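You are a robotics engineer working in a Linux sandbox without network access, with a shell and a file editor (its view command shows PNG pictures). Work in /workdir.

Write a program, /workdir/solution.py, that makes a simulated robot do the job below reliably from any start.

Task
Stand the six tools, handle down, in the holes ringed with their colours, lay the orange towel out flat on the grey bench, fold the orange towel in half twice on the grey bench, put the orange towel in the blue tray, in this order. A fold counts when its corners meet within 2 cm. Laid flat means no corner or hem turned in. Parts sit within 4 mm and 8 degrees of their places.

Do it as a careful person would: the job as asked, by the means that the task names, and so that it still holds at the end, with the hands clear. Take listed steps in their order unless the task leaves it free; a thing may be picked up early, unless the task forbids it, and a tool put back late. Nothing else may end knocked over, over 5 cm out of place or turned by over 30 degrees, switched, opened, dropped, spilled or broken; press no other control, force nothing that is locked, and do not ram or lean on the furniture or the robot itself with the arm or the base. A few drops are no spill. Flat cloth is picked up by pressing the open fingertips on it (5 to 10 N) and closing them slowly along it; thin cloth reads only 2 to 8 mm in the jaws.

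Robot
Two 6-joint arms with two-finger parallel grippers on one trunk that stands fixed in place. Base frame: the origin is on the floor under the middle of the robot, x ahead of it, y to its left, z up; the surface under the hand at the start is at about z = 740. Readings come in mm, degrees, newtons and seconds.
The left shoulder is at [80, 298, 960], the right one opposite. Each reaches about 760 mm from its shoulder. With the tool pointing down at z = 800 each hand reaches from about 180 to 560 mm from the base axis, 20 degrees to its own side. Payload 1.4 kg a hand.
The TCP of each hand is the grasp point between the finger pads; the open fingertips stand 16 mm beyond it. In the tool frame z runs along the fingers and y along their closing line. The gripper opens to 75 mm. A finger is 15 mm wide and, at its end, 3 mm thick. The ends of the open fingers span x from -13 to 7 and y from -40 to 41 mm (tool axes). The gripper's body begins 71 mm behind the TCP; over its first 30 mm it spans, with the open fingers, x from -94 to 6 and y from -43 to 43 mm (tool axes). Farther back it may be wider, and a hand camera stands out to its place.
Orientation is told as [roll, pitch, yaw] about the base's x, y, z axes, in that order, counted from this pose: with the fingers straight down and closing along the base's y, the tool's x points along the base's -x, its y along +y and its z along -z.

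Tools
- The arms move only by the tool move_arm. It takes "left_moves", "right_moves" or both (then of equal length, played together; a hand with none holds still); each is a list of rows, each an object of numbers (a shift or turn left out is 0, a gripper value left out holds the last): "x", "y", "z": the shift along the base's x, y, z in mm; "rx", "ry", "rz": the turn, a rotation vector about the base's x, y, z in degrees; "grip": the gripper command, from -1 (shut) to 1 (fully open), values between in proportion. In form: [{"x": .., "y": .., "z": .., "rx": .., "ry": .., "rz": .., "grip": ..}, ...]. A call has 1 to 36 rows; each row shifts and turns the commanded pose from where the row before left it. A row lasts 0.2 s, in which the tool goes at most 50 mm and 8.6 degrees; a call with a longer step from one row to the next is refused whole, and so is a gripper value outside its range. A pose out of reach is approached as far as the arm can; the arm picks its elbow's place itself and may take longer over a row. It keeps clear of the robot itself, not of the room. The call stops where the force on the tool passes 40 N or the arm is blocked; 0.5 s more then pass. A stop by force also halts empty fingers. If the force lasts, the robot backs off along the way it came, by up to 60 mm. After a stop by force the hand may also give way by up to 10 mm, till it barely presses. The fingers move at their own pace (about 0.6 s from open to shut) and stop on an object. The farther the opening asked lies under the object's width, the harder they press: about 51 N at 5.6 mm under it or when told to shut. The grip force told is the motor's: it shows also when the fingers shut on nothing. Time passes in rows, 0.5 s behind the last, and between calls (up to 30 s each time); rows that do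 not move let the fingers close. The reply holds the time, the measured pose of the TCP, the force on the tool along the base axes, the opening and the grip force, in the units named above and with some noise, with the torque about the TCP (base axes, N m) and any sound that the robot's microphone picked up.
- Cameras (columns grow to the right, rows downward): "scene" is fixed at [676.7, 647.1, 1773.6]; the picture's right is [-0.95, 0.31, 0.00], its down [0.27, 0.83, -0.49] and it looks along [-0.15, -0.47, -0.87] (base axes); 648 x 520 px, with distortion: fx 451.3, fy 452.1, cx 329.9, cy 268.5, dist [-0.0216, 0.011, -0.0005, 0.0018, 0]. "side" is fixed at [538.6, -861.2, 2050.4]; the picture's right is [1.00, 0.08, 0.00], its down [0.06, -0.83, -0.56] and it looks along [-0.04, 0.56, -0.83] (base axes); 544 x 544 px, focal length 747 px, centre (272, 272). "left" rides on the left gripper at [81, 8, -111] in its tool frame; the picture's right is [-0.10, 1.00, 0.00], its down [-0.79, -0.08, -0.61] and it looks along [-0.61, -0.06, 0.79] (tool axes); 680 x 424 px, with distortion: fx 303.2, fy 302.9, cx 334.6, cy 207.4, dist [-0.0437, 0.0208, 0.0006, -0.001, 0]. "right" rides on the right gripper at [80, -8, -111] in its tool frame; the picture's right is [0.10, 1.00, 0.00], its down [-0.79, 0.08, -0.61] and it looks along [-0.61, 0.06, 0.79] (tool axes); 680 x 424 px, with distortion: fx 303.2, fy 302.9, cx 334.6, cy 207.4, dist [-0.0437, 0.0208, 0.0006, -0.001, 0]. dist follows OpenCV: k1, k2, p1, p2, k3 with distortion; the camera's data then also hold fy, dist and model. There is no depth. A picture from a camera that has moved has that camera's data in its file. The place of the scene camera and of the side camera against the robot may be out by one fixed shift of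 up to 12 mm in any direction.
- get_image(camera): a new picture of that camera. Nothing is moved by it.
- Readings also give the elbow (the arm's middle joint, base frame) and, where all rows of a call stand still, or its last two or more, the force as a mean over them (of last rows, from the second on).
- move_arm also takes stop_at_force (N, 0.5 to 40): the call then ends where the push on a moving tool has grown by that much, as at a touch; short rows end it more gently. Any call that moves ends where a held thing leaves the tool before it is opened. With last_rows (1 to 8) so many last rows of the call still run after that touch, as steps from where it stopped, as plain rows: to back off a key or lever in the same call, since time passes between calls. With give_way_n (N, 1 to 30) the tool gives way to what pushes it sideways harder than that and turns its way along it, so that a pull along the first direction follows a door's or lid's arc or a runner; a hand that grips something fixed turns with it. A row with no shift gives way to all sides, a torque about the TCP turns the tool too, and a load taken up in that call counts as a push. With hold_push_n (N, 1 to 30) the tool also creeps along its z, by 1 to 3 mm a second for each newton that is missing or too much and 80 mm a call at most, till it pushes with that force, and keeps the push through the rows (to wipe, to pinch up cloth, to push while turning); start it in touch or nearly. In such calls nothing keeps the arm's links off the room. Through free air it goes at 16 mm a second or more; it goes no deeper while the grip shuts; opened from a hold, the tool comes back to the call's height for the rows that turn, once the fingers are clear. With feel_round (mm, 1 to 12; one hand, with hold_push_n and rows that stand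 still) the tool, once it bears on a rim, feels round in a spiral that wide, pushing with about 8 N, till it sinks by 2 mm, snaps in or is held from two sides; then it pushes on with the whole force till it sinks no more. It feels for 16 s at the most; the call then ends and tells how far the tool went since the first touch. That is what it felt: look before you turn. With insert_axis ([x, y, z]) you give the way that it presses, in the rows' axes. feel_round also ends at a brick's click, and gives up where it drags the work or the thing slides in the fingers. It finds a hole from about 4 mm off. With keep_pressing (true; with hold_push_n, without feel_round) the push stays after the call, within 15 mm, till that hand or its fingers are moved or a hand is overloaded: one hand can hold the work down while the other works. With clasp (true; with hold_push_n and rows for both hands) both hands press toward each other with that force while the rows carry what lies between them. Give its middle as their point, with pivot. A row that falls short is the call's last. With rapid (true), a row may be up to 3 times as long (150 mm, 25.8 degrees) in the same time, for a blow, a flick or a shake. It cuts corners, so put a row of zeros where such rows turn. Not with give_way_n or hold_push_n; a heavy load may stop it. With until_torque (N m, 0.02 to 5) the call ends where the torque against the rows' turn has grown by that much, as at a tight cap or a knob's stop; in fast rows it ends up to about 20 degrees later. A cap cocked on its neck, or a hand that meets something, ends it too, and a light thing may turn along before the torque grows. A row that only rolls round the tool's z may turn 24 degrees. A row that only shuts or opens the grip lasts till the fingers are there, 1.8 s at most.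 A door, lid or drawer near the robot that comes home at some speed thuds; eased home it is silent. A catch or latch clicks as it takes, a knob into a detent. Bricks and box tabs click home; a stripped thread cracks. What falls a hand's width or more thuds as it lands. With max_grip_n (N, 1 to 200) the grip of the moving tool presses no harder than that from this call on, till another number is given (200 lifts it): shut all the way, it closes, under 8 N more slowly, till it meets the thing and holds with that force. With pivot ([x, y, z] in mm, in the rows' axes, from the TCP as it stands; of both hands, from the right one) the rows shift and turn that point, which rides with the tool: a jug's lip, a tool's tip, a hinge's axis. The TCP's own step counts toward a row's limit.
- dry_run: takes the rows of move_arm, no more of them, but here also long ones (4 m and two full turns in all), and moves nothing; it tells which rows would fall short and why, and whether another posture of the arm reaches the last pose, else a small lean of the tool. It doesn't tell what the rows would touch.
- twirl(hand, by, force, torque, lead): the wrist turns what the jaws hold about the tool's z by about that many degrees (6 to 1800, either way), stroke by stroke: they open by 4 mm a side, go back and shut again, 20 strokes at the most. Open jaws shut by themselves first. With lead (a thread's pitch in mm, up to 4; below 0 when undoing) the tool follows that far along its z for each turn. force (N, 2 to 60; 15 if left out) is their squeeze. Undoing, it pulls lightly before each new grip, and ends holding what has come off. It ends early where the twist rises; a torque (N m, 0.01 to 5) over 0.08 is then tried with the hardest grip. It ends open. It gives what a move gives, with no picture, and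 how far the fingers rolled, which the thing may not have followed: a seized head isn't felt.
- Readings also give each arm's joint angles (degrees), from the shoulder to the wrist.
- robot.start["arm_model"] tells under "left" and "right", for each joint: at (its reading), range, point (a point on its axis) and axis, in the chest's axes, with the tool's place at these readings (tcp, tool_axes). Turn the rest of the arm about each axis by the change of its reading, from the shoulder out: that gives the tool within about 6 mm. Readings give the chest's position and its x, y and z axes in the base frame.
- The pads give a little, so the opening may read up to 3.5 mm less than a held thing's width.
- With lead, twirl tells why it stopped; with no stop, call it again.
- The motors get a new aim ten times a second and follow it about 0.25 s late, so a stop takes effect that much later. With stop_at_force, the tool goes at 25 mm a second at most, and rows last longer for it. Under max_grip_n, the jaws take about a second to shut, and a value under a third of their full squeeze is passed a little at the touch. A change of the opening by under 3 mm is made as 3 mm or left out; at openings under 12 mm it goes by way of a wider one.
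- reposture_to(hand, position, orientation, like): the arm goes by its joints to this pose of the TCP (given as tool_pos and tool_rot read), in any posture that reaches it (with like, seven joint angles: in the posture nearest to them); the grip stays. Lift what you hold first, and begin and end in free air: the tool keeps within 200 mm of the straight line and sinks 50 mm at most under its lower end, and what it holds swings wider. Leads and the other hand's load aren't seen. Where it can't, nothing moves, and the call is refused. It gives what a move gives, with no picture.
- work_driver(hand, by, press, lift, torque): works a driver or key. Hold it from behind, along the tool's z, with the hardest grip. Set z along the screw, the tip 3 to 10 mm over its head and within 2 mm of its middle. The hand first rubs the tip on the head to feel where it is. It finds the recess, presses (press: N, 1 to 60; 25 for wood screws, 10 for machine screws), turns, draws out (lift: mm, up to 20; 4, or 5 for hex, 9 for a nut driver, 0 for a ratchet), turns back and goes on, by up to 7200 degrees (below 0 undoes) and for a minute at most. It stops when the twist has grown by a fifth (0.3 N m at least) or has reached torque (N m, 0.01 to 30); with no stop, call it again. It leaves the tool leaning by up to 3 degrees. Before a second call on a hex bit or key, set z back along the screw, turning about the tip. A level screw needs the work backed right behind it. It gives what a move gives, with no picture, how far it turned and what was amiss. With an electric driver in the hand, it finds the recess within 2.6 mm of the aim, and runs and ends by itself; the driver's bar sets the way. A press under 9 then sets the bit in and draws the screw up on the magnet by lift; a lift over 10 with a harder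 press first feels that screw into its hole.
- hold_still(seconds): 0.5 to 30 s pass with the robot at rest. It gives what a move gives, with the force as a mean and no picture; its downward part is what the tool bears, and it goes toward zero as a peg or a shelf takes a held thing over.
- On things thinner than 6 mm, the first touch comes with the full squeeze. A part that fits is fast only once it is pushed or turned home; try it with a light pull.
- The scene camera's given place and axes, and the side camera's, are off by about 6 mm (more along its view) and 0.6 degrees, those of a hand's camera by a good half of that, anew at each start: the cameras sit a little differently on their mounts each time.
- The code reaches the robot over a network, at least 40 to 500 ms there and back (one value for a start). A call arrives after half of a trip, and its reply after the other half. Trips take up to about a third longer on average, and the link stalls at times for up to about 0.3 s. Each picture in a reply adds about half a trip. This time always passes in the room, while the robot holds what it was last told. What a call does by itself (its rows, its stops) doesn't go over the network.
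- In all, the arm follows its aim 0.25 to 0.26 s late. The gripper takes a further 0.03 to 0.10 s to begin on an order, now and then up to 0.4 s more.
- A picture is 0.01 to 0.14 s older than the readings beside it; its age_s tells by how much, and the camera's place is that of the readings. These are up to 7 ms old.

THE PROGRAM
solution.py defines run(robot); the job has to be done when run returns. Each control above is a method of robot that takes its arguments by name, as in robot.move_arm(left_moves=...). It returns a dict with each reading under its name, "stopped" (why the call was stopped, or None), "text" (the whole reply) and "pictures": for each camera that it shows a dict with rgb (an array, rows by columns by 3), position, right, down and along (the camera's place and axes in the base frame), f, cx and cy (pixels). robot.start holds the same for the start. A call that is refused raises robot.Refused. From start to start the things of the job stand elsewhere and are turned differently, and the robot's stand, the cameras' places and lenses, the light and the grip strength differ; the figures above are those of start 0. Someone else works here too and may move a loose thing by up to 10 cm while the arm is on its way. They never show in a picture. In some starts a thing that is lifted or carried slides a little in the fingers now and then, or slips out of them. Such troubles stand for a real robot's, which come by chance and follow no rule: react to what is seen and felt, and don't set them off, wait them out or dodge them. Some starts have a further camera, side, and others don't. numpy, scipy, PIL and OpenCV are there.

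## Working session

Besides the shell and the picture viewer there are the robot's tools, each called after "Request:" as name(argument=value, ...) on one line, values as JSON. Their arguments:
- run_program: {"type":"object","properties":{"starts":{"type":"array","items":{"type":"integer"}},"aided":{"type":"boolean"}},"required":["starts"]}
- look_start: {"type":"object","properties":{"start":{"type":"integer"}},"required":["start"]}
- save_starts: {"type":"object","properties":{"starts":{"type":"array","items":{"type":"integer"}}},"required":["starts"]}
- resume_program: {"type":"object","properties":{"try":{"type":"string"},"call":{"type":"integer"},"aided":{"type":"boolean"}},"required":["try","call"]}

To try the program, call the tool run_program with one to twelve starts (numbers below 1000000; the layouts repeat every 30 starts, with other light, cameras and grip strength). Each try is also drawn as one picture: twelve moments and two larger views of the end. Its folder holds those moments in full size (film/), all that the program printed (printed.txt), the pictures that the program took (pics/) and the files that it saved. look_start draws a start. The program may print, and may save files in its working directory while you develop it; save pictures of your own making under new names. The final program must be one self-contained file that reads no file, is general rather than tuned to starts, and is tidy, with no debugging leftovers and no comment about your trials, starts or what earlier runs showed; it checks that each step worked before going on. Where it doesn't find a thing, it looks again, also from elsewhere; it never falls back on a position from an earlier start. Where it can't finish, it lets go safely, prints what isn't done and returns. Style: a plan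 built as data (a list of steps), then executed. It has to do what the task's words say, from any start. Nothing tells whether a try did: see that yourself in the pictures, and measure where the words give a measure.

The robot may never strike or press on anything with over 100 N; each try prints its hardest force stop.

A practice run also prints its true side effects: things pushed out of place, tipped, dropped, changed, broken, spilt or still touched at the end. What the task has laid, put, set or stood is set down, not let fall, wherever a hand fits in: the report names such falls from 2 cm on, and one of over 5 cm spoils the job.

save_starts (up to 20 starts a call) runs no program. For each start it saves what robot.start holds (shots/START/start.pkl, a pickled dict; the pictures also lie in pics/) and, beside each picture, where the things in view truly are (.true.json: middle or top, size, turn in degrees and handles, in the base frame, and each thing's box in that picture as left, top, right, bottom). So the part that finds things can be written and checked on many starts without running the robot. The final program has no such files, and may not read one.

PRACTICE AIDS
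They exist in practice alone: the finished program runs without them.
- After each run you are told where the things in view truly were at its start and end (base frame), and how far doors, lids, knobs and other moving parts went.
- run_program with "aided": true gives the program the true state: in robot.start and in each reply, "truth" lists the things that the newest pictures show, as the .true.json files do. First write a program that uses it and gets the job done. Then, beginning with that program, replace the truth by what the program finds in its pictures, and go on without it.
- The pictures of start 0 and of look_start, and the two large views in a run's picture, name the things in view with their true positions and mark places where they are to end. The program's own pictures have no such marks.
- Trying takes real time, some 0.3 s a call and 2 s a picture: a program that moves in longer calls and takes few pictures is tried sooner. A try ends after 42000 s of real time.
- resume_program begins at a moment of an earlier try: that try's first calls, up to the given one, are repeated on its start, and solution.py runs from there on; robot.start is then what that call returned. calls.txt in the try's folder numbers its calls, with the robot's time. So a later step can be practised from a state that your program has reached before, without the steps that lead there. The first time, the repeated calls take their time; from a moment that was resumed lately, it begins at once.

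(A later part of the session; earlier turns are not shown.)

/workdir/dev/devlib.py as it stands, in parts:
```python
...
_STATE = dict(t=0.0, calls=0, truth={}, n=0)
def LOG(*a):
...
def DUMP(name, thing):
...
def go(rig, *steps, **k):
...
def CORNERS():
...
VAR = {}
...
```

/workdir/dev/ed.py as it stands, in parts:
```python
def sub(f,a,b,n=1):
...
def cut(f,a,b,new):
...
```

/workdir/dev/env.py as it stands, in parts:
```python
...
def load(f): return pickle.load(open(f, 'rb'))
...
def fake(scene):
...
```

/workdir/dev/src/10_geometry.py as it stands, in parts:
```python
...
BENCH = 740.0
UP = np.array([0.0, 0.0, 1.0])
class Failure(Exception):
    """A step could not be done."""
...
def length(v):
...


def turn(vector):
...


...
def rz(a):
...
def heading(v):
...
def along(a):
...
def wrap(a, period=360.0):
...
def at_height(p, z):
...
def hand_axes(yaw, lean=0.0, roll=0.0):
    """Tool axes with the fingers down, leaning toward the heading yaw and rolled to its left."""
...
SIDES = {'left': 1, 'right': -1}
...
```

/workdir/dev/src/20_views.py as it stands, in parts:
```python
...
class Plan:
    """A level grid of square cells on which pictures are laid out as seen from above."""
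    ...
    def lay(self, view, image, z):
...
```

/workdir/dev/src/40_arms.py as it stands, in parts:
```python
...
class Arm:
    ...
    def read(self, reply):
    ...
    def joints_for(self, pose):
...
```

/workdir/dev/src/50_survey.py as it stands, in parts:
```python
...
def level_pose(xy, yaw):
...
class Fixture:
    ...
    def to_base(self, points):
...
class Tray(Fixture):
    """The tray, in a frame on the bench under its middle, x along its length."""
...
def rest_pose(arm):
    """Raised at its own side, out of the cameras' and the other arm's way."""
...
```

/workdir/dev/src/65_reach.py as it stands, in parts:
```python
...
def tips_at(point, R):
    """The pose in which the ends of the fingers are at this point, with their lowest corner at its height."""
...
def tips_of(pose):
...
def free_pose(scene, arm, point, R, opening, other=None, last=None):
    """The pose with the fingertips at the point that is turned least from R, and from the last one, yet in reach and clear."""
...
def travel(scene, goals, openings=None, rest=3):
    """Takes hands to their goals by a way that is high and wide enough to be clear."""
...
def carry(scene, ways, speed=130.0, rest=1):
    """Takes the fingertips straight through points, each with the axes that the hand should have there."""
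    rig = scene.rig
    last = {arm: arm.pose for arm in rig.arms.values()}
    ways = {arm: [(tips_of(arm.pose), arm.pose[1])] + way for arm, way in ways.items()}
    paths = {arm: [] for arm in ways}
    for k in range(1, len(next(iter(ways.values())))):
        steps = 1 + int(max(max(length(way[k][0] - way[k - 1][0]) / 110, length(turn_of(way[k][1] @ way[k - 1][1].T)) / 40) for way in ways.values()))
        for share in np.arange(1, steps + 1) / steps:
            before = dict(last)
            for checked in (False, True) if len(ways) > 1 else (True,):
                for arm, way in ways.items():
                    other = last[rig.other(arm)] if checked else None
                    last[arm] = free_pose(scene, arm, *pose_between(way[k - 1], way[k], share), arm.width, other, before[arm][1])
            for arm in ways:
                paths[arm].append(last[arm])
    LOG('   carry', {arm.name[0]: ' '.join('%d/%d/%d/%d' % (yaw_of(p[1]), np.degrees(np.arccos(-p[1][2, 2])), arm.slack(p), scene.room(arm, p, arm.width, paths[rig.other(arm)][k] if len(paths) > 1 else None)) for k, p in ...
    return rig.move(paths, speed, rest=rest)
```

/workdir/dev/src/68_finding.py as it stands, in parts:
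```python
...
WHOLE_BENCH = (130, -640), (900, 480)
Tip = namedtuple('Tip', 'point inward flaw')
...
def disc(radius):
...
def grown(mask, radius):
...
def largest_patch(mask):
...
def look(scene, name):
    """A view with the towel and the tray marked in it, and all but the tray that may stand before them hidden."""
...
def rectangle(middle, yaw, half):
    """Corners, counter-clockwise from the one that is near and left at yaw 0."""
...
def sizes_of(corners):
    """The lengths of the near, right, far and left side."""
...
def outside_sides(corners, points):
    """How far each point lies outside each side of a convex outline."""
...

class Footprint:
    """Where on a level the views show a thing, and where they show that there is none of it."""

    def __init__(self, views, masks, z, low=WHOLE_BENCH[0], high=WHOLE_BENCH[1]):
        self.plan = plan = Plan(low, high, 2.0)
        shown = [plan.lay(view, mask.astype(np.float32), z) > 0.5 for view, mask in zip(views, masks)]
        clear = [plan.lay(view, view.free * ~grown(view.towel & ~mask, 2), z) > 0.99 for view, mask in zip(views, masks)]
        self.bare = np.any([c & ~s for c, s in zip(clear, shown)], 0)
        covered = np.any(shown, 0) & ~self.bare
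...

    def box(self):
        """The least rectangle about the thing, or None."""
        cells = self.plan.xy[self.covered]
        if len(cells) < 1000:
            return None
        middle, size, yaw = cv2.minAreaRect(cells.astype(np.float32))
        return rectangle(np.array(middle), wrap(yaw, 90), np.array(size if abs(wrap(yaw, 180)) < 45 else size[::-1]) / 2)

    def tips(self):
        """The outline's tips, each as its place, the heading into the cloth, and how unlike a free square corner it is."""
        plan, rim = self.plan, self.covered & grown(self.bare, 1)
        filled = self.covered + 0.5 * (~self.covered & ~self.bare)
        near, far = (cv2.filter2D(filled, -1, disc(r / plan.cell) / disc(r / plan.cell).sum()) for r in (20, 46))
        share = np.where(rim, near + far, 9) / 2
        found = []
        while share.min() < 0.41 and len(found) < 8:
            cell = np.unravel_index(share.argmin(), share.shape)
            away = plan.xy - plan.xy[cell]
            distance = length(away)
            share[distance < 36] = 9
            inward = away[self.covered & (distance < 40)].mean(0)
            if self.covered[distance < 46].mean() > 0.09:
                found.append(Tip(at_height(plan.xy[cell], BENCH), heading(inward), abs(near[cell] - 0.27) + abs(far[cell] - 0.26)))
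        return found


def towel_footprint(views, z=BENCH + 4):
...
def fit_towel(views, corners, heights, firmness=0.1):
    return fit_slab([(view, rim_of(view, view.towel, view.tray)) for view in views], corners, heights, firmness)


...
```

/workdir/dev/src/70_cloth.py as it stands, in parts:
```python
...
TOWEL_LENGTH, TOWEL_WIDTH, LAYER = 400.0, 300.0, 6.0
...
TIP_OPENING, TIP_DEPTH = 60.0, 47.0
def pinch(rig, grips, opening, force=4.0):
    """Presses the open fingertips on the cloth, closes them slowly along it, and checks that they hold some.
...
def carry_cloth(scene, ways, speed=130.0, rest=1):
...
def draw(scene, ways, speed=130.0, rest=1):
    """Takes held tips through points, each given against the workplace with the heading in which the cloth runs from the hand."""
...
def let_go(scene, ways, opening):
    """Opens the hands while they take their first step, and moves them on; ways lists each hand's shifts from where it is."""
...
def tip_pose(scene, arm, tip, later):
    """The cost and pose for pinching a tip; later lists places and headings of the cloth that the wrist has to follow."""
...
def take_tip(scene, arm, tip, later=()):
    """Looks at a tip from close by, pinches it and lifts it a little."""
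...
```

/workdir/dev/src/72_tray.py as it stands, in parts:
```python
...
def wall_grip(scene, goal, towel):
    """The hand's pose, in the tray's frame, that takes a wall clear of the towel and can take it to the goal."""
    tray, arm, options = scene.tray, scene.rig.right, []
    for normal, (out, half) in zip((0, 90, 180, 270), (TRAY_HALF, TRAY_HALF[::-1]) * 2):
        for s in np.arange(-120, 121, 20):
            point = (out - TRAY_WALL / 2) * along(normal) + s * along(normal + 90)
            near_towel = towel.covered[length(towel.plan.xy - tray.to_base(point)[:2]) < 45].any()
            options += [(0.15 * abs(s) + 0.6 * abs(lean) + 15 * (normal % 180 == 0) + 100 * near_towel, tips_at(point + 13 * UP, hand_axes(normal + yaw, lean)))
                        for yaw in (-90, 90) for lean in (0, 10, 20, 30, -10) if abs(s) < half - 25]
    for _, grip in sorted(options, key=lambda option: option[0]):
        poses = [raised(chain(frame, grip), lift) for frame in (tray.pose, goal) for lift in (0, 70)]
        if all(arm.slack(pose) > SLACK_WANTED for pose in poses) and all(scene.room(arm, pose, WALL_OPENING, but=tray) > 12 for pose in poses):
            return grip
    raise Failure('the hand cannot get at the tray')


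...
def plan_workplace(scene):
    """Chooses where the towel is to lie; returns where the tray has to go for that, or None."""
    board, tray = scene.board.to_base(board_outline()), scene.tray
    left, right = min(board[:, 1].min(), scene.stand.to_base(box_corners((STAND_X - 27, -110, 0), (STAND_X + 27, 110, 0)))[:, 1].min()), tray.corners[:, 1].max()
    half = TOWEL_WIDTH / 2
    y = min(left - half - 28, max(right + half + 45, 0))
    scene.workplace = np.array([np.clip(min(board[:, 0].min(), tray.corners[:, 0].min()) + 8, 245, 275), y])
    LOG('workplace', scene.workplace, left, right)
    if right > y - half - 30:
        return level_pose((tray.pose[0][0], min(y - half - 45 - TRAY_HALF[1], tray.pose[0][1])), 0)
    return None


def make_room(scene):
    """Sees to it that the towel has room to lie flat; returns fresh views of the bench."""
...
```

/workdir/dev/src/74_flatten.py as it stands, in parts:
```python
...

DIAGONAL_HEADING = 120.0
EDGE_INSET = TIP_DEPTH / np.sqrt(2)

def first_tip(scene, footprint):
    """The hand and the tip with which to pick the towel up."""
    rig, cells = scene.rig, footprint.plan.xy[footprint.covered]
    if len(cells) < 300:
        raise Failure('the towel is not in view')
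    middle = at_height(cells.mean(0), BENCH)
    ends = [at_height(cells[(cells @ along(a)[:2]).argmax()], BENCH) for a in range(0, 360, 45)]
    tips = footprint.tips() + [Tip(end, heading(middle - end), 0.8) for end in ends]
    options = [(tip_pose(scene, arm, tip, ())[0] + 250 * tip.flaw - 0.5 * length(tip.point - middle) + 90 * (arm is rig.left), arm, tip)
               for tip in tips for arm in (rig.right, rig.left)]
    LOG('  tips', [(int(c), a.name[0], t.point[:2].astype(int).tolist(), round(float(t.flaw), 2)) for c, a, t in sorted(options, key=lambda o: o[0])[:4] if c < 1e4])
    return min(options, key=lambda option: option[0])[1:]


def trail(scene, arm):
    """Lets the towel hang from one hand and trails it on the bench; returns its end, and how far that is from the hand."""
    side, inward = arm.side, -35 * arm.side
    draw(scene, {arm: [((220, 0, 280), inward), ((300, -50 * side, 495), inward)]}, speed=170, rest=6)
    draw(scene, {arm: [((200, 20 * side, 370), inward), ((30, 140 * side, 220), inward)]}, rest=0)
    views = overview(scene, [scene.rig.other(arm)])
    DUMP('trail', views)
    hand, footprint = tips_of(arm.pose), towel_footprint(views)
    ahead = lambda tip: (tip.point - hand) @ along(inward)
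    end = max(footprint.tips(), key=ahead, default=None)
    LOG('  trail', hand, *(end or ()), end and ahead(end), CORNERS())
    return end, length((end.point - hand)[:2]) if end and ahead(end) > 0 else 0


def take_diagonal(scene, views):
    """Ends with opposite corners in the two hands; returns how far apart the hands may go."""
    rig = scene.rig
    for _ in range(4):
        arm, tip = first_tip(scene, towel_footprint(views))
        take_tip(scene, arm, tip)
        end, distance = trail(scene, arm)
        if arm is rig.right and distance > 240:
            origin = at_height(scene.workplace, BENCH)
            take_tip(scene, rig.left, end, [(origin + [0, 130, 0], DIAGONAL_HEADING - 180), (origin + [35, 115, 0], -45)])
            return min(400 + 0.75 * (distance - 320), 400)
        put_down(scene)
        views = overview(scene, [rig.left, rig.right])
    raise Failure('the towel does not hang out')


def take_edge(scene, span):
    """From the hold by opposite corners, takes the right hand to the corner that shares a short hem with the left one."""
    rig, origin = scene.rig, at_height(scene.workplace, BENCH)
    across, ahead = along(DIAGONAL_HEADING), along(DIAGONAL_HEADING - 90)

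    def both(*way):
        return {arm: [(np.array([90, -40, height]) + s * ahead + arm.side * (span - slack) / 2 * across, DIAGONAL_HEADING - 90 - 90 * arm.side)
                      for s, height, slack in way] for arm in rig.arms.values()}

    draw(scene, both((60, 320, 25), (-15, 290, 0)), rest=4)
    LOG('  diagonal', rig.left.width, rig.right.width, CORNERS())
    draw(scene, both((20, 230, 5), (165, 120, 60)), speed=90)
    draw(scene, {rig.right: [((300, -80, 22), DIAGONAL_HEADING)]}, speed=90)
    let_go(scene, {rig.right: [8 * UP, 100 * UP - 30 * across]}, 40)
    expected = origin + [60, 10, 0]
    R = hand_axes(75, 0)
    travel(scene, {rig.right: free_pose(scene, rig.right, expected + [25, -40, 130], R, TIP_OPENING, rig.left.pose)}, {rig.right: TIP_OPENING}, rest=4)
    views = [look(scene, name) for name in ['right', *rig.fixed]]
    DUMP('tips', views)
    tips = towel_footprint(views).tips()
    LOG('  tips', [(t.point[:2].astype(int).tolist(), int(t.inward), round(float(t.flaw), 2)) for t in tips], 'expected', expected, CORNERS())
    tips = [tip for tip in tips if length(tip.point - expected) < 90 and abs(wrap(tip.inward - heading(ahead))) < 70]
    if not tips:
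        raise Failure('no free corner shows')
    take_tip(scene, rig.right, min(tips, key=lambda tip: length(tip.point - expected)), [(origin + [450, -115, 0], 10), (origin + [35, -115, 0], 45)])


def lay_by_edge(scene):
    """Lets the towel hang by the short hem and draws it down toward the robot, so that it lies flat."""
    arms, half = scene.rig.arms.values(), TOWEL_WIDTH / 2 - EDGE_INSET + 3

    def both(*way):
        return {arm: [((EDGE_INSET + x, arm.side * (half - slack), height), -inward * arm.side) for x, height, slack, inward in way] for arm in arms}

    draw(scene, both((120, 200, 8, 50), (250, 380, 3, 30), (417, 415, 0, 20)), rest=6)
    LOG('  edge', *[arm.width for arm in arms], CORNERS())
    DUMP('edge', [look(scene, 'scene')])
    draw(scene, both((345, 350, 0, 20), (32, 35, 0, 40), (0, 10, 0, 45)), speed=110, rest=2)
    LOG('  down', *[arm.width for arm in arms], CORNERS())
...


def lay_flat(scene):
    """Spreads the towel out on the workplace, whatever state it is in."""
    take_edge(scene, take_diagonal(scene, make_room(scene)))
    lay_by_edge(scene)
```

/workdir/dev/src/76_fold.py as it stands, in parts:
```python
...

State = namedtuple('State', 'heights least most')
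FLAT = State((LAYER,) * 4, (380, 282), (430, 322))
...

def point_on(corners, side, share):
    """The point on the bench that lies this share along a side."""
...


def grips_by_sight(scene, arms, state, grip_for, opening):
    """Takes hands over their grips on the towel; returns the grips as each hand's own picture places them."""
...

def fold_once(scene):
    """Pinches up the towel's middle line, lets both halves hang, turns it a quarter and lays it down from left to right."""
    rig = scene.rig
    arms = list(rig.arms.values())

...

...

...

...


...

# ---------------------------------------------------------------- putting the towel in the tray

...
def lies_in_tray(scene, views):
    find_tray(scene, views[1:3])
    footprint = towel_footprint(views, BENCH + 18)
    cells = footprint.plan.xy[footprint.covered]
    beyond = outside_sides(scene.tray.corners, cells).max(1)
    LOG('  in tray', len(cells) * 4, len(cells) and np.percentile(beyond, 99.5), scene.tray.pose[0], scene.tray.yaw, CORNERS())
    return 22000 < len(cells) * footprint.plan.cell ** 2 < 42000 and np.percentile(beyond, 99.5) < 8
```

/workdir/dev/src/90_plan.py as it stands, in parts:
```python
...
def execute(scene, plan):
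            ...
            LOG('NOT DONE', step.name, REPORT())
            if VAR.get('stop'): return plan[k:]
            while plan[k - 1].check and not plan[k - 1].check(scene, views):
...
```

View /workdir/dev/m.png

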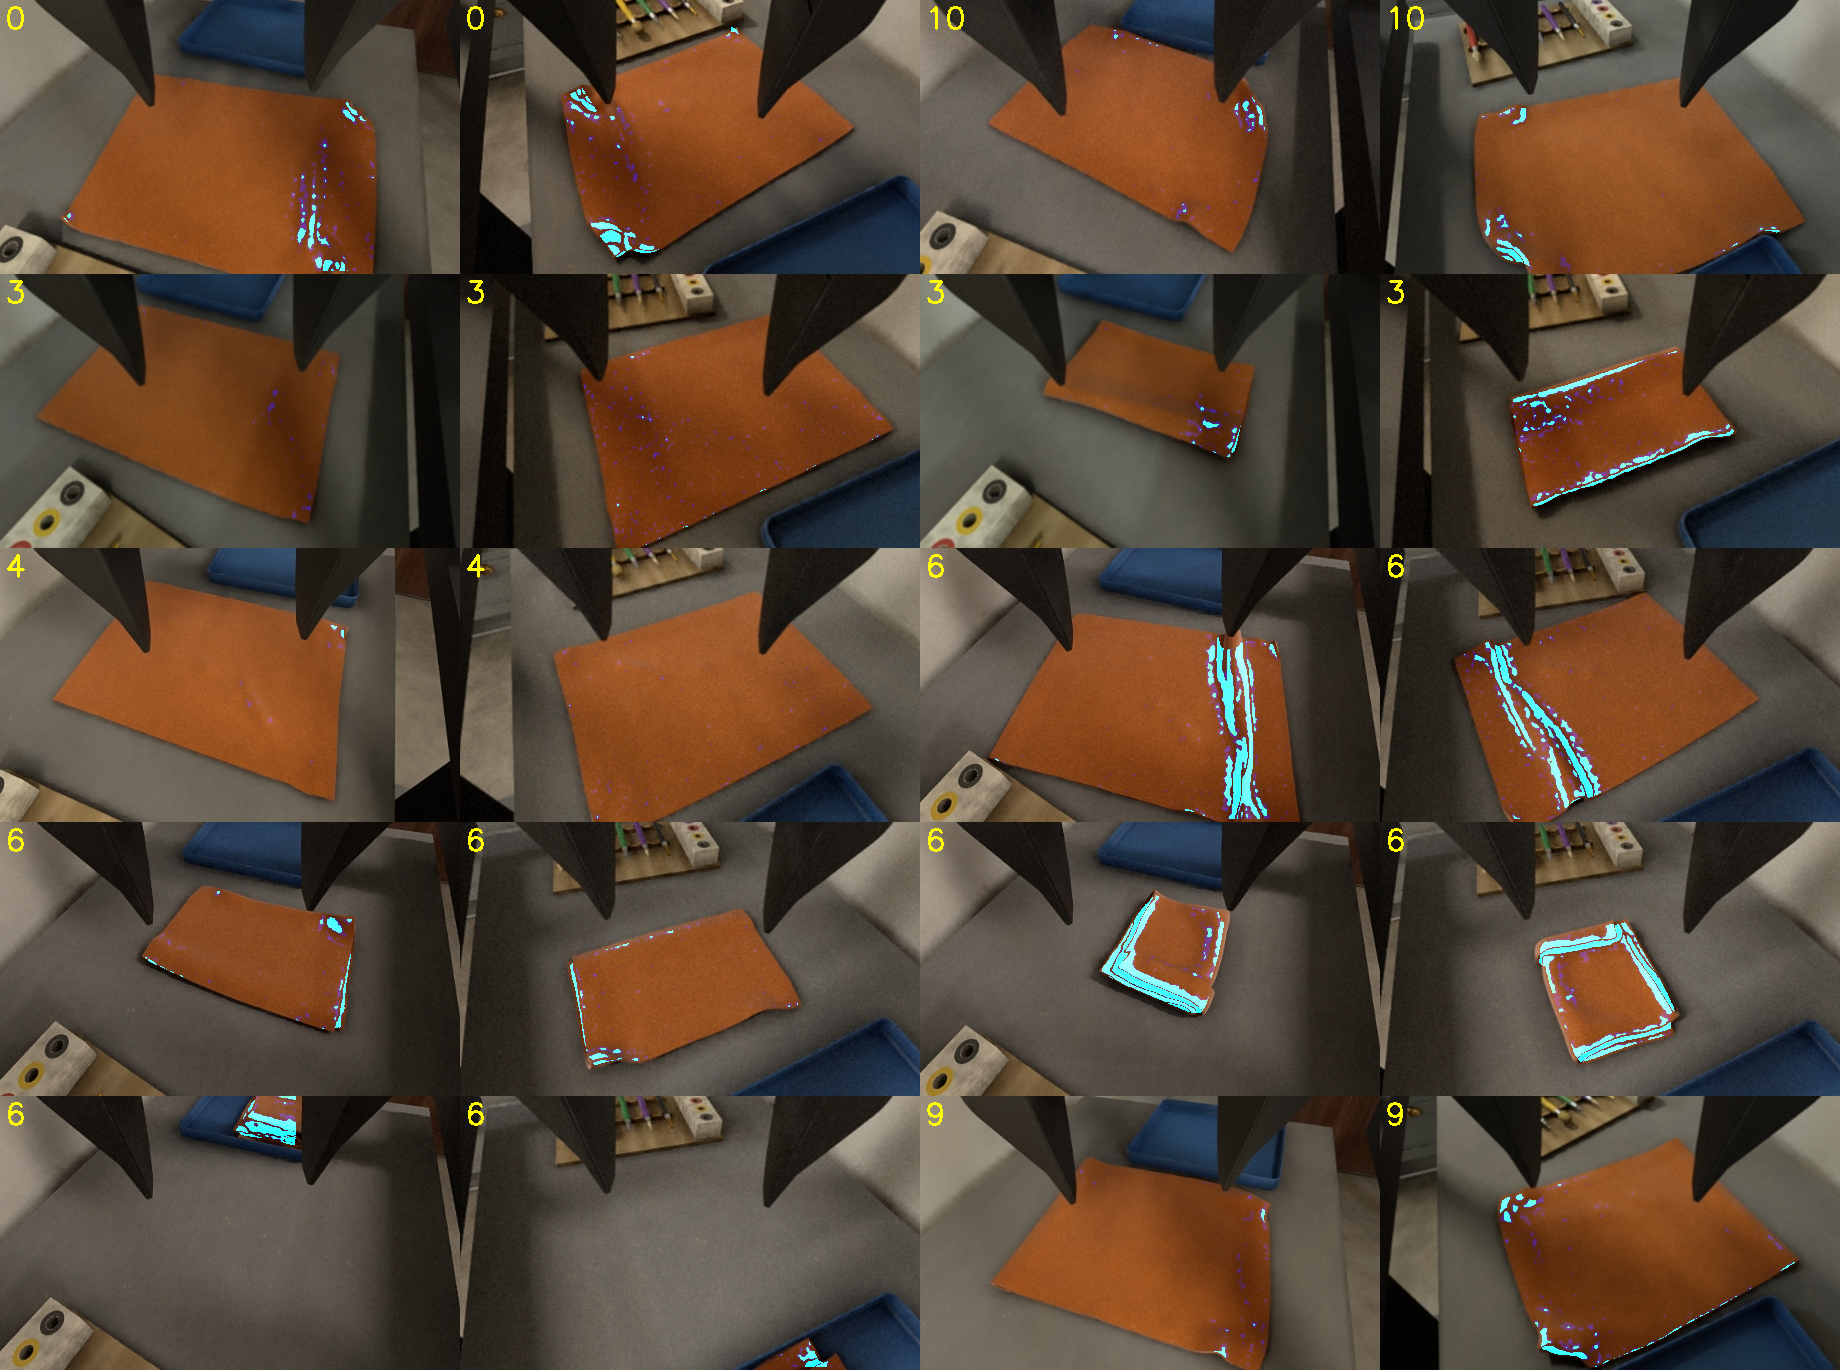

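```bash
cd /workdir/dev; cat ed.py; cp -r src src_048; cat > p1.py <<'EOF'
from ed import *
F='src/68_finding.py'
cut(F,'class Footprint:','    def box(self):','''def creases_in(view):
    """The pixels of the towel at which its shading changes sharply: at ridges, and at hems that lie on it."""
    inner = cv2.erode((view.towel & (view.free > 0)).astype(np.uint8), disc(3), borderValue=0).astype(np.float32)
    level = np.log(view.rgb.astype(np.float32).sum(2) + 10)
    fine, coarse = (cv2.GaussianBlur(level * inner, (0, 0), s) / (cv2.GaussianBlur(inner, (0, 0), s) + 1e-6) for s in (1.5, 4.5))
    return abs(fine - coarse) * inner > 0.06


class Footprint:
    """Where on a level the views show a thing, and where they show that there is none of it.

    Unknown things may stand before the fixed cameras, so these count only where no hand sees the bench."""

    def __init__(self, views, masks, z):
        self.plan = plan = Plan(*WHOLE_BENCH, 2.0)
        shown, self.bare, self.creased, settled = np.zeros((4, *plan.shape), bool)
        for view, mask in sorted(zip(views, masks), key=lambda pair: pair[0].name not in SIDES):
            here = plan.lay(view, mask.astype(np.float32), z) > 0.5
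            clear = plan.lay(view, view.free * ~grown(view.towel & ~mask, 2), z) > 0.99
            shown |= here
            if view.name in SIDES:
                self.creased |= plan.lay(view, creases_in(view).astype(np.float32), z) > 0.5
                self.bare |= clear & ~here
                settled |= clear
            else:
                self.bare |= clear & ~here & ~settled
        covered = shown & ~self.bare
        self.covered = covered & largest_patch(grown(covered, 8))
        self.cells = plan.xy[self.covered]
        self.area = len(self.cells) * plan.cell ** 2

    def creased_within(self, corners, margin):
        """The creased area that lies more than the margin inside an outline."""
        return (outside_sides(corners, self.plan.xy[self.creased]).max(1) < -margin).sum() * self.plan.cell ** 2

    def lack_at(self, corners):
        """How far each corner lies out on the bare bench."""
        return cdist(corners, self.plan.xy[~self.bare]).min(1)

    def end_toward(self, outward, near=None):
        """The middle of the outline's end in a heading, as a tip; near restricts it to the surroundings of a point."""
        cells = self.cells if near is None else self.cells[length(self.cells - near[:2]) < 130]
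        if len(cells) < 100:
            raise Failure('the towel is not in view')
        out = cells @ along(outward)[:2]
        middle = cells[out > out.max() - 14].mean(0)
        point = cells[(length(cells - middle) - 0.9 * out).argmin()]
        return Tip(at_height(point, BENCH), heading(cells[length(cells - point) < 40].mean(0) - point), 0.8)

''')
sub(F,'''        cells = self.plan.xy[self.covered]
        if len(cells) < 1000:
            return None
        middle, size, yaw = cv2.minAreaRect(cells.astype(np.float32))''','''        if len(self.cells) < 1000:
            return None
        middle, size, yaw = cv2.minAreaRect(self.cells.astype(np.float32))''')
sub(F,'''            inward = away[self.covered & (distance < 40)].mean(0)
            if self.covered[distance < 46].mean() > 0.09:
                found.append(Tip(at_height(plan.xy[cell], BENCH), heading(inward), abs(near[cell] - 0.27) + abs(far[cell] - 0.26)))''','''            tip = self.covered & (distance < 44)
            flaw = abs(near[cell] - 0.27) + abs(far[cell] - 0.26) + 0.4 * self.creased[tip].mean()
            if tip.sum() > 0.09 * (distance < 44).sum():
                found.append(Tip(at_height(plan.xy[cell], BENCH), heading(away[tip].mean(0)), flaw))''')
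sub(F,"for view in views], corners, heights, firmness)","for view in views if view.name in SIDES], corners, heights, firmness)")
sub('src/65_reach.py','np.arccos(-p[1][2, 2])','np.arccos(np.clip(-p[1][2, 2], -1, 1))')
sub('src/72_tray.py',"near_towel = towel.covered[length(towel.plan.xy - tray.to_base(point)[:2]) < 45].any()","near_towel = (length(towel.cells - tray.to_base(point)[:2]) < 45).any()")

F='src/74_flatten.py'
cut(F,'def first_tip','def trail','''def first_tip(scene, footprint):
    """The hand and the tip with which to pick the towel up."""
    rig = scene.rig
    tips = [footprint.end_toward(a) for a in range(0, 360, 45)] + footprint.tips()
    middle = at_height(footprint.cells.mean(0), BENCH)
    options = [(tip_pose(scene, arm, tip, ())[0] + 400 * tip.flaw - 0.6 * length(tip.point - middle) + 90 * (arm is rig.left), arm, tip)
               for tip in tips for arm in (rig.right, rig.left)]
    LOG('  tips', [(int(c), a.name[0], t.point[:2].astype(int).tolist(), round(float(t.flaw), 2)) for c, a, t in sorted(options, key=lambda o: o[0])[:4] if c < 1e4])
    return min(options, key=lambda option: option[0])[1:]


''')
sub(F,'''def take_diagonal(scene, views):
    """Ends with opposite corners in the two hands; returns how far apart the hands may go."""''','''def take_diagonal(scene, views):
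    """Ends with opposite corners in the two hands."""''')
sub(F,"distance > 240:","distance > 295:")
sub(F,"            return min(400 + 0.75 * (distance - 320), 400)\n","            return\n")
sub(F,"def take_edge(scene, span):","def take_edge(scene):")
sub(F,"(span - slack)","(DIAGONAL_SPAN - slack)")
sub(F,"DIAGONAL_HEADING = 120.0","DIAGONAL_HEADING, DIAGONAL_SPAN = 120.0, 400.0")
sub(F,"draw(scene, both((20, 230, 5), (165, 120, 60)), speed=90)","draw(scene, both(*VAR.get('ramp', ((20, 230, 5), (165, 120, 60)))), speed=90)")
cut(F,"    expected = origin + [60, 10, 0]","def lay_by_edge",'''    expected = origin + [55, 50, 0]
    travel(scene, {rig.right: free_pose(scene, rig.right, expected + [30, -70, 130], hand_axes(75), TIP_OPENING, rig.left.pose)}, {rig.right: TIP_OPENING}, rest=4)
    views = [look(scene, name) for name in ['right', *rig.fixed]]
    DUMP('tips', views)
    footprint = towel_footprint(views)
    tip = footprint.end_toward(DIAGONAL_HEADING + 85, expected)
    LOG('  end', *tip, CORNERS())
    take_tip(scene, rig.right, tip, [(origin + [450, -115, 0], 10), (origin + [35, -115, 0], 45)])


def clean_hem(scene, footprint):
    """The left and the right tip of a short hem that lies free and in reach, the farther one if there are two; or None."""
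    rig, found = scene.rig, []
    tips = [tip for tip in footprint.tips() if tip.flaw < 0.2]
    for left in tips:
        for right in tips:
            span, run = length(left.point - right.point), heading(right.point - left.point)
            angles = wrap(np.array([left.inward - run, run + 180 - right.inward]))
            if 262 < span < 315 and abs(wrap(run + 90)) < 50 and abs(angles - 45 * np.sign(angles[0])).max() < 25:
                cost = max(tip_pose(scene, rig.left, left, ())[0], tip_pose(scene, rig.right, right, ())[0])
                LOG('  hem', left.point, right.point, span, angles, left.flaw, right.flaw, cost)
                found += [(left.flaw + right.flaw + 0.1 * np.sign(angles[0]), left, right)] * bool(cost < 150)
    return min(found, key=lambda hem: hem[0])[1:] if found and footprint.area > 0.55 * TOWEL_LENGTH * TOWEL_WIDTH else None


def take_corners(scene, tips):
    """Takes both corners of a hem. If it is the far one, the towel will be laid down on its other face."""
    origin = at_height(scene.workplace, BENCH)
    for arm, tip in zip(scene.rig.arms.values(), tips):
        over = 180 * (abs(tip.inward) > 90)
        take_tip(scene, arm, tip, [(origin + [x, 115 * arm.side, 0], over - inward * arm.side) for x, inward in ((450, 20), (35, 45))])
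        scene.holds[arm] = rz(over) @ scene.holds[arm]


''')
sub(F,"    draw(scene, both((120, 200, 8, 50), (250, 380, 3, 30), (417, 415, 0, 20)), rest=6)",'''    behind = 417 + EDGE_INSET + scene.workplace[0] - np.mean([tips_of(arm.pose)[0] for arm in arms])
    draw(scene, both((400 - 0.7 * behind, 200, 8, 25), (410 - 0.4 * behind, 380, 3, 20), (417, 415, 0, 20)), rest=6)''')
sub(F,"both((345, 350, 0, 20), (32, 35, 0, 40), (0, 10, 0, 45))","both((420, 392, 0, 20), (345, 353, 0, 20), (32, 35, 0, 40), (0, 10, 0, 45))")
sub(F,"    DUMP('edge', [look(scene, 'scene')])\n","")
sub(F,"    take_edge(scene, take_diagonal(scene, make_room(scene)))\n",'''    views = make_room(scene)
    hem = clean_hem(scene, towel_footprint(views))
    if hem:
        take_corners(scene, hem)
    else:
        take_diagonal(scene, views)
        take_edge(scene)
''')

F='src/76_fold.py'
cut(F,"State = namedtuple","def point_on",'''State = namedtuple('State', 'heights least most margin')
FLAT = State((LAYER,) * 4, (398, 285), (430, 312), 0)
HALVED = State((12, 16, 12, 12), (285, 190), (325, 218), 24)
QUARTERED = State((22, 26, 22, 22), (132, 185), (168, 222), 32)

HEM_OPENING, HEM_DEPTH = 54.0, 42.0
# A fold: the state before it, how far apart the hands take the hem and how hard they press, the length that is laid over,
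# how far before the other hem the fingers stop, and by how much the upper layer is shifted toward the right hand.
Fold = namedtuple('Fold', 'state gap force radius short shift')
FIRST_FOLD = Fold(FLAT, 256.0, 4.0, 168.0, 38.0, 8.0)  # the second fold's thickness uses the shift up
SECOND_FOLD = Fold(HALVED, 162.0, 8.0, 117.0, 33.0, 0.0)


def lies_as(state, scene, views):
    """Whether the towel lies as a full, smooth rectangle of this state's size; notes its corners."""
    footprint = towel_footprint(views, BENCH + np.mean(state.heights) / 2)
    box = footprint.box()
    if box is None:
        return False
    scene.towel, seen, share = fit_towel(views, box, state.heights, 0.08)
    sizes = sizes_of(scene.towel).reshape(2, 2)[:, ::-1]
    lack, creased = footprint.lack_at(scene.towel), footprint.creased_within(scene.towel, state.margin)
    LOG('  slab', scene.towel.astype(int).tolist(), sizes.ravel().round(), share, 'lack', lack, 'creased', creased, CORNERS())
    return (sizes > state.least).all() and (sizes < state.most).all() and share > 0.75 and lack.max() < 8 + max(state.heights) and creased < 400


''')
cut(F,"def fold_once","# ---------------------------------------------------------------- putting",'''def beside_middle(corners, side, offset):
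    """The point on a side that lies this far from its middle, counter-clockwise."""
    return point_on(corners, side, 0.5 + offset / sizes_of(corners)[side])


def take_hem(scene, fold, axes):
    """Pinches the towel's near hem with both hands; returns the middle between them and the heading across the hem."""
    def grip_for(arm, corners):
        ahead = heading(corners[1] - corners[0]) + 90
        return tips_at(beside_middle(corners, 0, -arm.side * fold.gap / 2) + (HEM_DEPTH - HEM_OPENING / 2) * along(ahead), axes(arm, ahead, -3))

    grips = grips_by_sight(scene, scene.rig.arms.values(), fold.state, grip_for, HEM_OPENING)
    pinch(scene.rig, grips, HEM_OPENING, fold.force)
    return np.mean([tips_of(pose) for pose, _ in grips.values()], 0), heading(scene.towel[1] - scene.towel[0]) + 90


def carry_hem(scene, fold, axes, way, speed=120.0, rest=4):
    """Takes the middle of the held hem through points, each with the heading across the hem."""
    carry_cloth(scene, {arm: [(middle + arm.side * (fold.gap / 2 - 1) * along(ahead + 90), axes(arm, ahead)) for middle, ahead in way]
                        for arm in scene.rig.arms.values()}, speed, rest)


def sight_hem(scene, fold, arm, middle, ahead):
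    """The last strip of what lies on the bench ahead of the hands, as this hand sees it; None if its hem does not lie clean."""
    view = look(scene, arm.name)
    DUMP('apex', [view])
    footprint, width = towel_footprint([view]), sizes_of(scene.towel)[2]
    forth, across = ((footprint.cells - middle[:2]) @ rz(ahead)[:2, :2]).T
    if (abs(across) < width / 2).sum() < 500:
        return None
    strip = rectangle(middle + (np.percentile(forth[abs(across) < width / 2], 99) - 30) * along(ahead), ahead, (30, width / 2))
    corners, seen, share = fit_towel([view], strip, fold.state.heights, 0.12)
    lack, creased = footprint.lack_at(corners[2:]), footprint.creased_within(corners, 0.5 * fold.state.margin)
    LOG('  apex', arm.name, arm.width, corners[2:].round().tolist(), (corners - strip)[2:].round().tolist(), seen, share, 'lack', lack, 'creased', creased, CORNERS())
    return corners if seen[2] > 60 and lack.max() < 14 + max(fold.state.heights) else None


def lay_over(scene, fold, axes, middle, ahead, roll):
    """With half of the towel hanging from the hands, lays the held hem onto the other one; tells whether that one lay clean."""
    strips = {arm: sight_hem(scene, fold, arm, middle, ahead) for arm in scene.rig.arms.values()}
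    if any(strip is None for strip in strips.values()):
        return False
    ahead = np.mean([ahead + wrap(heading(strip[3] - strip[2]) - 90 - ahead) for strip in strips.values()])
    forth, r = along(ahead), fold.radius
    ends = {arm: beside_middle(strip, 2, arm.side * fold.gap / 2 - fold.shift) - (fold.short - 0.6 * arm.side * fold.shift) * forth for arm, strip in strips.items()}
    way = (0.84 * r, 1.02 * r, 0), (0.4 * r, 0.55 * r, roll), (0, 10 + fold.state.heights[0], roll)
    carry_cloth(scene, {arm: [(end - s * forth + z * UP, axes(arm, ahead, tilt)) for s, z, tilt in way] for arm, end in ends.items()}, speed=90, rest=3)
    LOG('  down', *[x for arm in ends for x in (tips_of(arm.pose) - ends[arm], arm.width)], CORNERS())
    let_go(scene, dict.fromkeys(ends, [12 * forth + 10 * UP, 35 * forth + 18 * UP, 45 * forth + 80 * UP]), 50)
    return True


def fold_once(scene):
    """Lifts the towel by its near hem, turns it a quarter, lays half of it down from left to right and the rest over that."""
    def axes(arm, ahead, roll=0.0):
        return turn(roll * along(ahead + 90)) @ hand_axes(ahead - 90, 5 * arm.side * (1 - ahead / 45))

    fold, (x, y) = FIRST_FOLD, scene.workplace
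    start, ahead = take_hem(scene, fold, axes)
    over, hem = np.array([x + 160, y, BENCH]), np.array([x + 160, np.clip(10, y + 62, y + 100), BENCH])
    carry_hem(scene, fold, axes, [(start + [10, 0, 70], ahead), (over + [-30, 0, 300], 0), (over + 405 * UP, 0), (over + 405 * UP, 90)], speed=140, rest=0)
    for _ in range(3):
        carry_hem(scene, fold, axes, [(hem + [0, 0, 405], 90), (hem + [0, 40, 392], 90)], rest=6)
        LOG('  hang', CORNERS())
        apex = hem + [0, -198, fold.radius]
        carry_hem(scene, fold, axes, [(hem + [0, -45, 350], 90), (apex, 90)], speed=110)
        if lay_over(scene, fold, axes, apex, 90, 0):
            return
    raise Failure('the far hem does not lie clean')


def fold_again(scene):
    """Takes the near end of the halved towel and lays it over onto the far one."""
    def axes(arm, ahead, roll=0.0):
        return turn(roll * along(ahead + 90)) @ hand_axes(ahead - 90 * arm.side, 21)

    fold = SECOND_FOLD
    start, ahead = take_hem(scene, fold, axes)
    apex = start + np.clip(scene.workplace[0] + 10 - start[0], -70, 10) * along(ahead) + 122 * UP
    carry_hem(scene, fold, axes, [(start + 60 * UP, ahead), (apex, ahead)], speed=110)
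    if not lay_over(scene, fold, axes, apex, ahead, 15):
        raise Failure('the far hem does not lie clean')


''')
sub(F,'''    footprint = towel_footprint(views, BENCH + 18)
    cells = footprint.plan.xy[footprint.covered]
''','''    cells = towel_footprint(views, BENCH + 18).cells
''')
sub(F,"len(cells) * footprint.plan.cell ** 2 <","len(cells) * 4 <")
sub('src/90_plan.py',"if VAR.get('stop'): return plan[k:]","if _STATE['t'] > VAR.get('until', 1e9): return plan[k:]")
sub('src/72_tray.py',"+ 8, 245, 275)","+ 8, 245, 262)")
EOF
python3 p1.py; cat > r2.py <<'EOF'
exec(open('/workdir/dev/f1.py').read().split("if __name__")[0])
L0=LOG
for s in range(12):
    d='/workdir/runs/048_start%d'%s
    sc,_=load(d+'/cp_29.pkl'); fake(sc)
    sc.tray=Tray(level_pose((480,-420),0))
    for a in sc.rig.arms.values(): a.q=a.joints_for(rest_pose(a))
    print('==',s)
    first_tip(sc,towel_footprint(load(sorted(glob.glob(d+'/d*_over.pkl'))[-1])))
    fp=towel_footprint(load(glob.glob(d+'/d*_tips.pkl')[0])); 
    wp=[l for l in open(d+'/log.txt') if 'workplace' in l][-1].split('[')[1].split(']')[0].split(); sc.workplace=np.array(wp,float)
    t=fp.end_toward(205,at_height(sc.workplace,740)+[55,50,0]); print('  B',t.point,int(t.inward))
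    for f in sorted(glob.glob(d+'/d*_after.pkl'))[:1]:
        views=load(f); print('  flat',lies_as(FLAT,sc,views)); h=clean_hem(sc,towel_footprint(views)); print('  ->',h and [t.point for t in h])
EOF
python3 r2.py | cut -c1-200
```

```text
def sub(f,a,b,n=1):
    f='/workdir/dev/src/'+f if '/' not in f else f
    s=open(f).read(); assert a in s,(f,a); open(f,'w').write(s.replace(a,b) if n==0 else s.replace(a,b,n))
def cut(f,a,b,new):
    "replace from the start of a up to (not including) b; b=None: to the end"
    f='/workdir/dev/src/'+f if '/' not in f else f
    s=open(f).read(); i=s.index(a); j=len(s) if b is None else s.index(b,i+1); open(f,'w').write(s[:i]+new+s[j:])
== 0
  tips [(-52, 'r', [632, -80], 0.06), (82, 'r', [642, -6], 0.24), (85, 'r', [442, 132], 0.27), (100, 'r', [480, -80], 0.42)]
  B [294. -32. 740.] 26
  slab [[250, 80], [271, -212], [685, -159], [628, 135]] [417. 294. 382. 300.] 0.88 lack [11.7 27.4  1.3  3.1] creased 2020.0 | [] None
  flat False
  -> None
== 1
  tips [(-20, 'r', [622, -132], 0.14), (49, 'r', [644, -62], 0.19), (84, 'r', [414, -20], 0.38), (110, 'r', [420, -60], 0.44)]
  B [346. -68. 740.] 23
  slab [[272, 30], [244, -268], [678, -274], [673, -20]] [434. 300. 404. 254.] 0.73 lack [ 9.6 60.7  5.5 18. ] creased 9860.0 | [] None
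  flat False
  -> None
== 2
  tips [(34, 'r', [634, -168], 0.27), (72, 'r', [656, -90], 0.22), (75, 'r', [426, -64], 0.36), (99, 'r', [494, 56], 0.43)]
  B [370. -28. 740.] 25
  slab [[234, 71], [235, -208], [584, -233], [559, 33]] [350. 280. 327. 268.] 0.63 lack [12.7 61.4 19.6 25.8] creased 14436.0 | [] None
  flat False
  hem [532.  32. 740.] [ 472. -252.  740.] 290.27 [-40.7 -27.2] 0.07 0.18 6.4
  -> [array([532.,  32., 740.]), array([ 472., -252.,  740.])]
== 3
  tips [(15, 'r', [576, -176], 0.23), (53, 'r', [442, 54], 0.32), (56, 'r', [596, -106], 0.28), (74, 'r', [362, -64], 0.36)]
  B [290. -22. 740.] 24
  slab [[250, 73], [255, -224], [670, -220], [666, 77]] [415. 297. 416. 298.] 1.0 lack [6.4 0.7 3.7 2.6] creased 20.0 | [] None
  flat True
  hem [664.  76. 740.] [ 670. -216.  740.] 292.06 [-42.5 -47.1] 0.07 0.11 45.2
  hem [254.  68. 740.] [ 252. -222.  740.] 290.01 [47.5 50.1] 0.09 0.05 0.0
  -> [array([664.,  76., 740.]), array([ 670., -216.,  740.])]
== 4
  tips [(-18, 'r', [620, -70], 0.13), (92, 'r', [640, 4], 0.27), (95, 'r', [412, 36], 0.4), (98, 'r', [510, 160], 0.35)]
  B [332.  48. 740.] 22
  slab [[255, 120], [275, -169], [685, -154], [663, 140]] [410. 290. 409. 295.] 0.98 lack [0.6 0.8 5.4 1.9] creased 100.0 | [] None
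  flat True
  hem [256. 120. 740.] [ 272. -170.  740.] 290.44 [47.4 51. ] 0.03 0.11 0.0
  hem [662. 140. 740.] [ 682. -150.  740.] 290.69 [-45.6 -45.1] 0.1 0.09 17.2
  -> [array([662., 140., 740.]), array([ 682., -150.,  740.])]
== 5
  tips [(-10, 'r', [578, -82], 0.19), (63, 'r', [594, -8], 0.24), (69, 'r', [428, -90], 0.38), (87, 'r', [370, 28], 0.38)]
  B [258. -14. 740.] 19
  slab [[239, 362], [234, -213], [653, -171], [529, 392]] [420. 576. 291. 577.] 0.8 lack [ 0.9  8.  14.  41. ] creased 8148.0 | [] None
  flat False
  -> None
== 6
  tips [(-26, 'r', [580, -76], 0.12), (26, 'r', [600, 6], 0.13), (60, 'r', [370, 36], 0.32), (86, 'l', [600, 6], 0.13)]
  B [292.  34. 740.] 22
  slab [[234, 128], [286, -158], [666, -111], [620, 180]] [383. 291. 390. 295.] 0.95 lack [0.4 2.  5.8 0.7] creased 8616.0 | [] None
  flat False
  hem [234. 128. 740.] [ 288. -162.  740.] 294.98 [57.2 46.9] 0.19 0.06 0.0
  -> [array([234., 128., 740.]), array([ 288., -162.,  740.])]
== 7
  tips [(-18, 'r', [578, -120], 0.15), (50, 'r', [434, 102], 0.31), (67, 'r', [364, -16], 0.34), (98, 'r', [424, -126], 0.42)]
  B [306.  -2. 740.] 27
== 8
  tips [(-27, 'r', [624, -126], 0.11), (53, 'r', [646, -58], 0.2), (94, 'r', [544, -128], 0.37), (106, 'r', [418, -20], 0.43)]
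  B [330. -50. 740.] 27
  slab [[265, 46], [478, -322], [611, -247], [427, 81]] [153. 426. 166. 378.] 0.69 lack [ 40.1 109.6   0.4  21.8] creased 9364.0 | [] None
  flat False
  -> None
== 9
  tips [(-27, 'r', [620, -132], 0.11), (27, 'r', [514, 114], 0.19), (69, 'r', [644, -58], 0.21), (81, 'l', [514, 114], 0.19)]
  B [344. -20. 740.] 29
  slab [[282, 22], [307, -255], [677, -253], [661, 50]] [370. 279. 380. 305.] 0.97 lack [9.8 9.8 5.5 4.1] creased 1036.0 | [] None
  flat False
  hem [658.  50. 740.] [ 682. -244.  740.] 294.98 [-47.6 -52.5] 0.02 0.06 25.2
  -> [array([658.,  50., 740.]), array([ 682., -244.,  740.])]
== 10
  tips [(4, 'r', [590, -72], 0.19), (67, 'r', [380, 32], 0.34), (77, 'r', [610, 4], 0.26), (86, 'r', [476, 154], 0.34)]
  B [332.  40. 740.] 20
  slab [[260, 143], [240, -156], [650, -183], [672, 105]] [411. 300. 414. 290.] 0.88 lack [ 8.5 57.5  3.2  1.7] creased 888.0 | [] None
  flat False
  hem [272. 146. 740.] [ 296. -134.  740.] 281.03 [25.6 46.5] 0.11 0.12 0.0
  hem [672. 104. 740.] [ 648. -182.  740.] 287.01 [-47.8 -45.8] 0.12 0.1 25.2
  -> [array([672., 104., 740.]), array([ 648., -182.,  740.])]
== 11
  tips [(-38, 'r', [642, -58], 0.09), (76, 'r', [488, -64], 0.36), (110, 'r', [428, 48], 0.42), (136, 'r', [438, 6], 0.49)]
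  B [342.  44. 740.] 28
  slab [[283, 71], [268, -221], [696, -253], [672, 47]] [429. 293. 389. 302.] 0.85 lack [ 6.9 63.  37.6  1. ] creased 2628.0 | [] None
  flat False
  hem [676.  52. 740.] [ 696. -216.  740.] 268.75 [-55.7 -36. ] 0.1 0.09 37.2
  -> [array([676.,  52., 740.]), array([ 696., -216.,  740.])]
```

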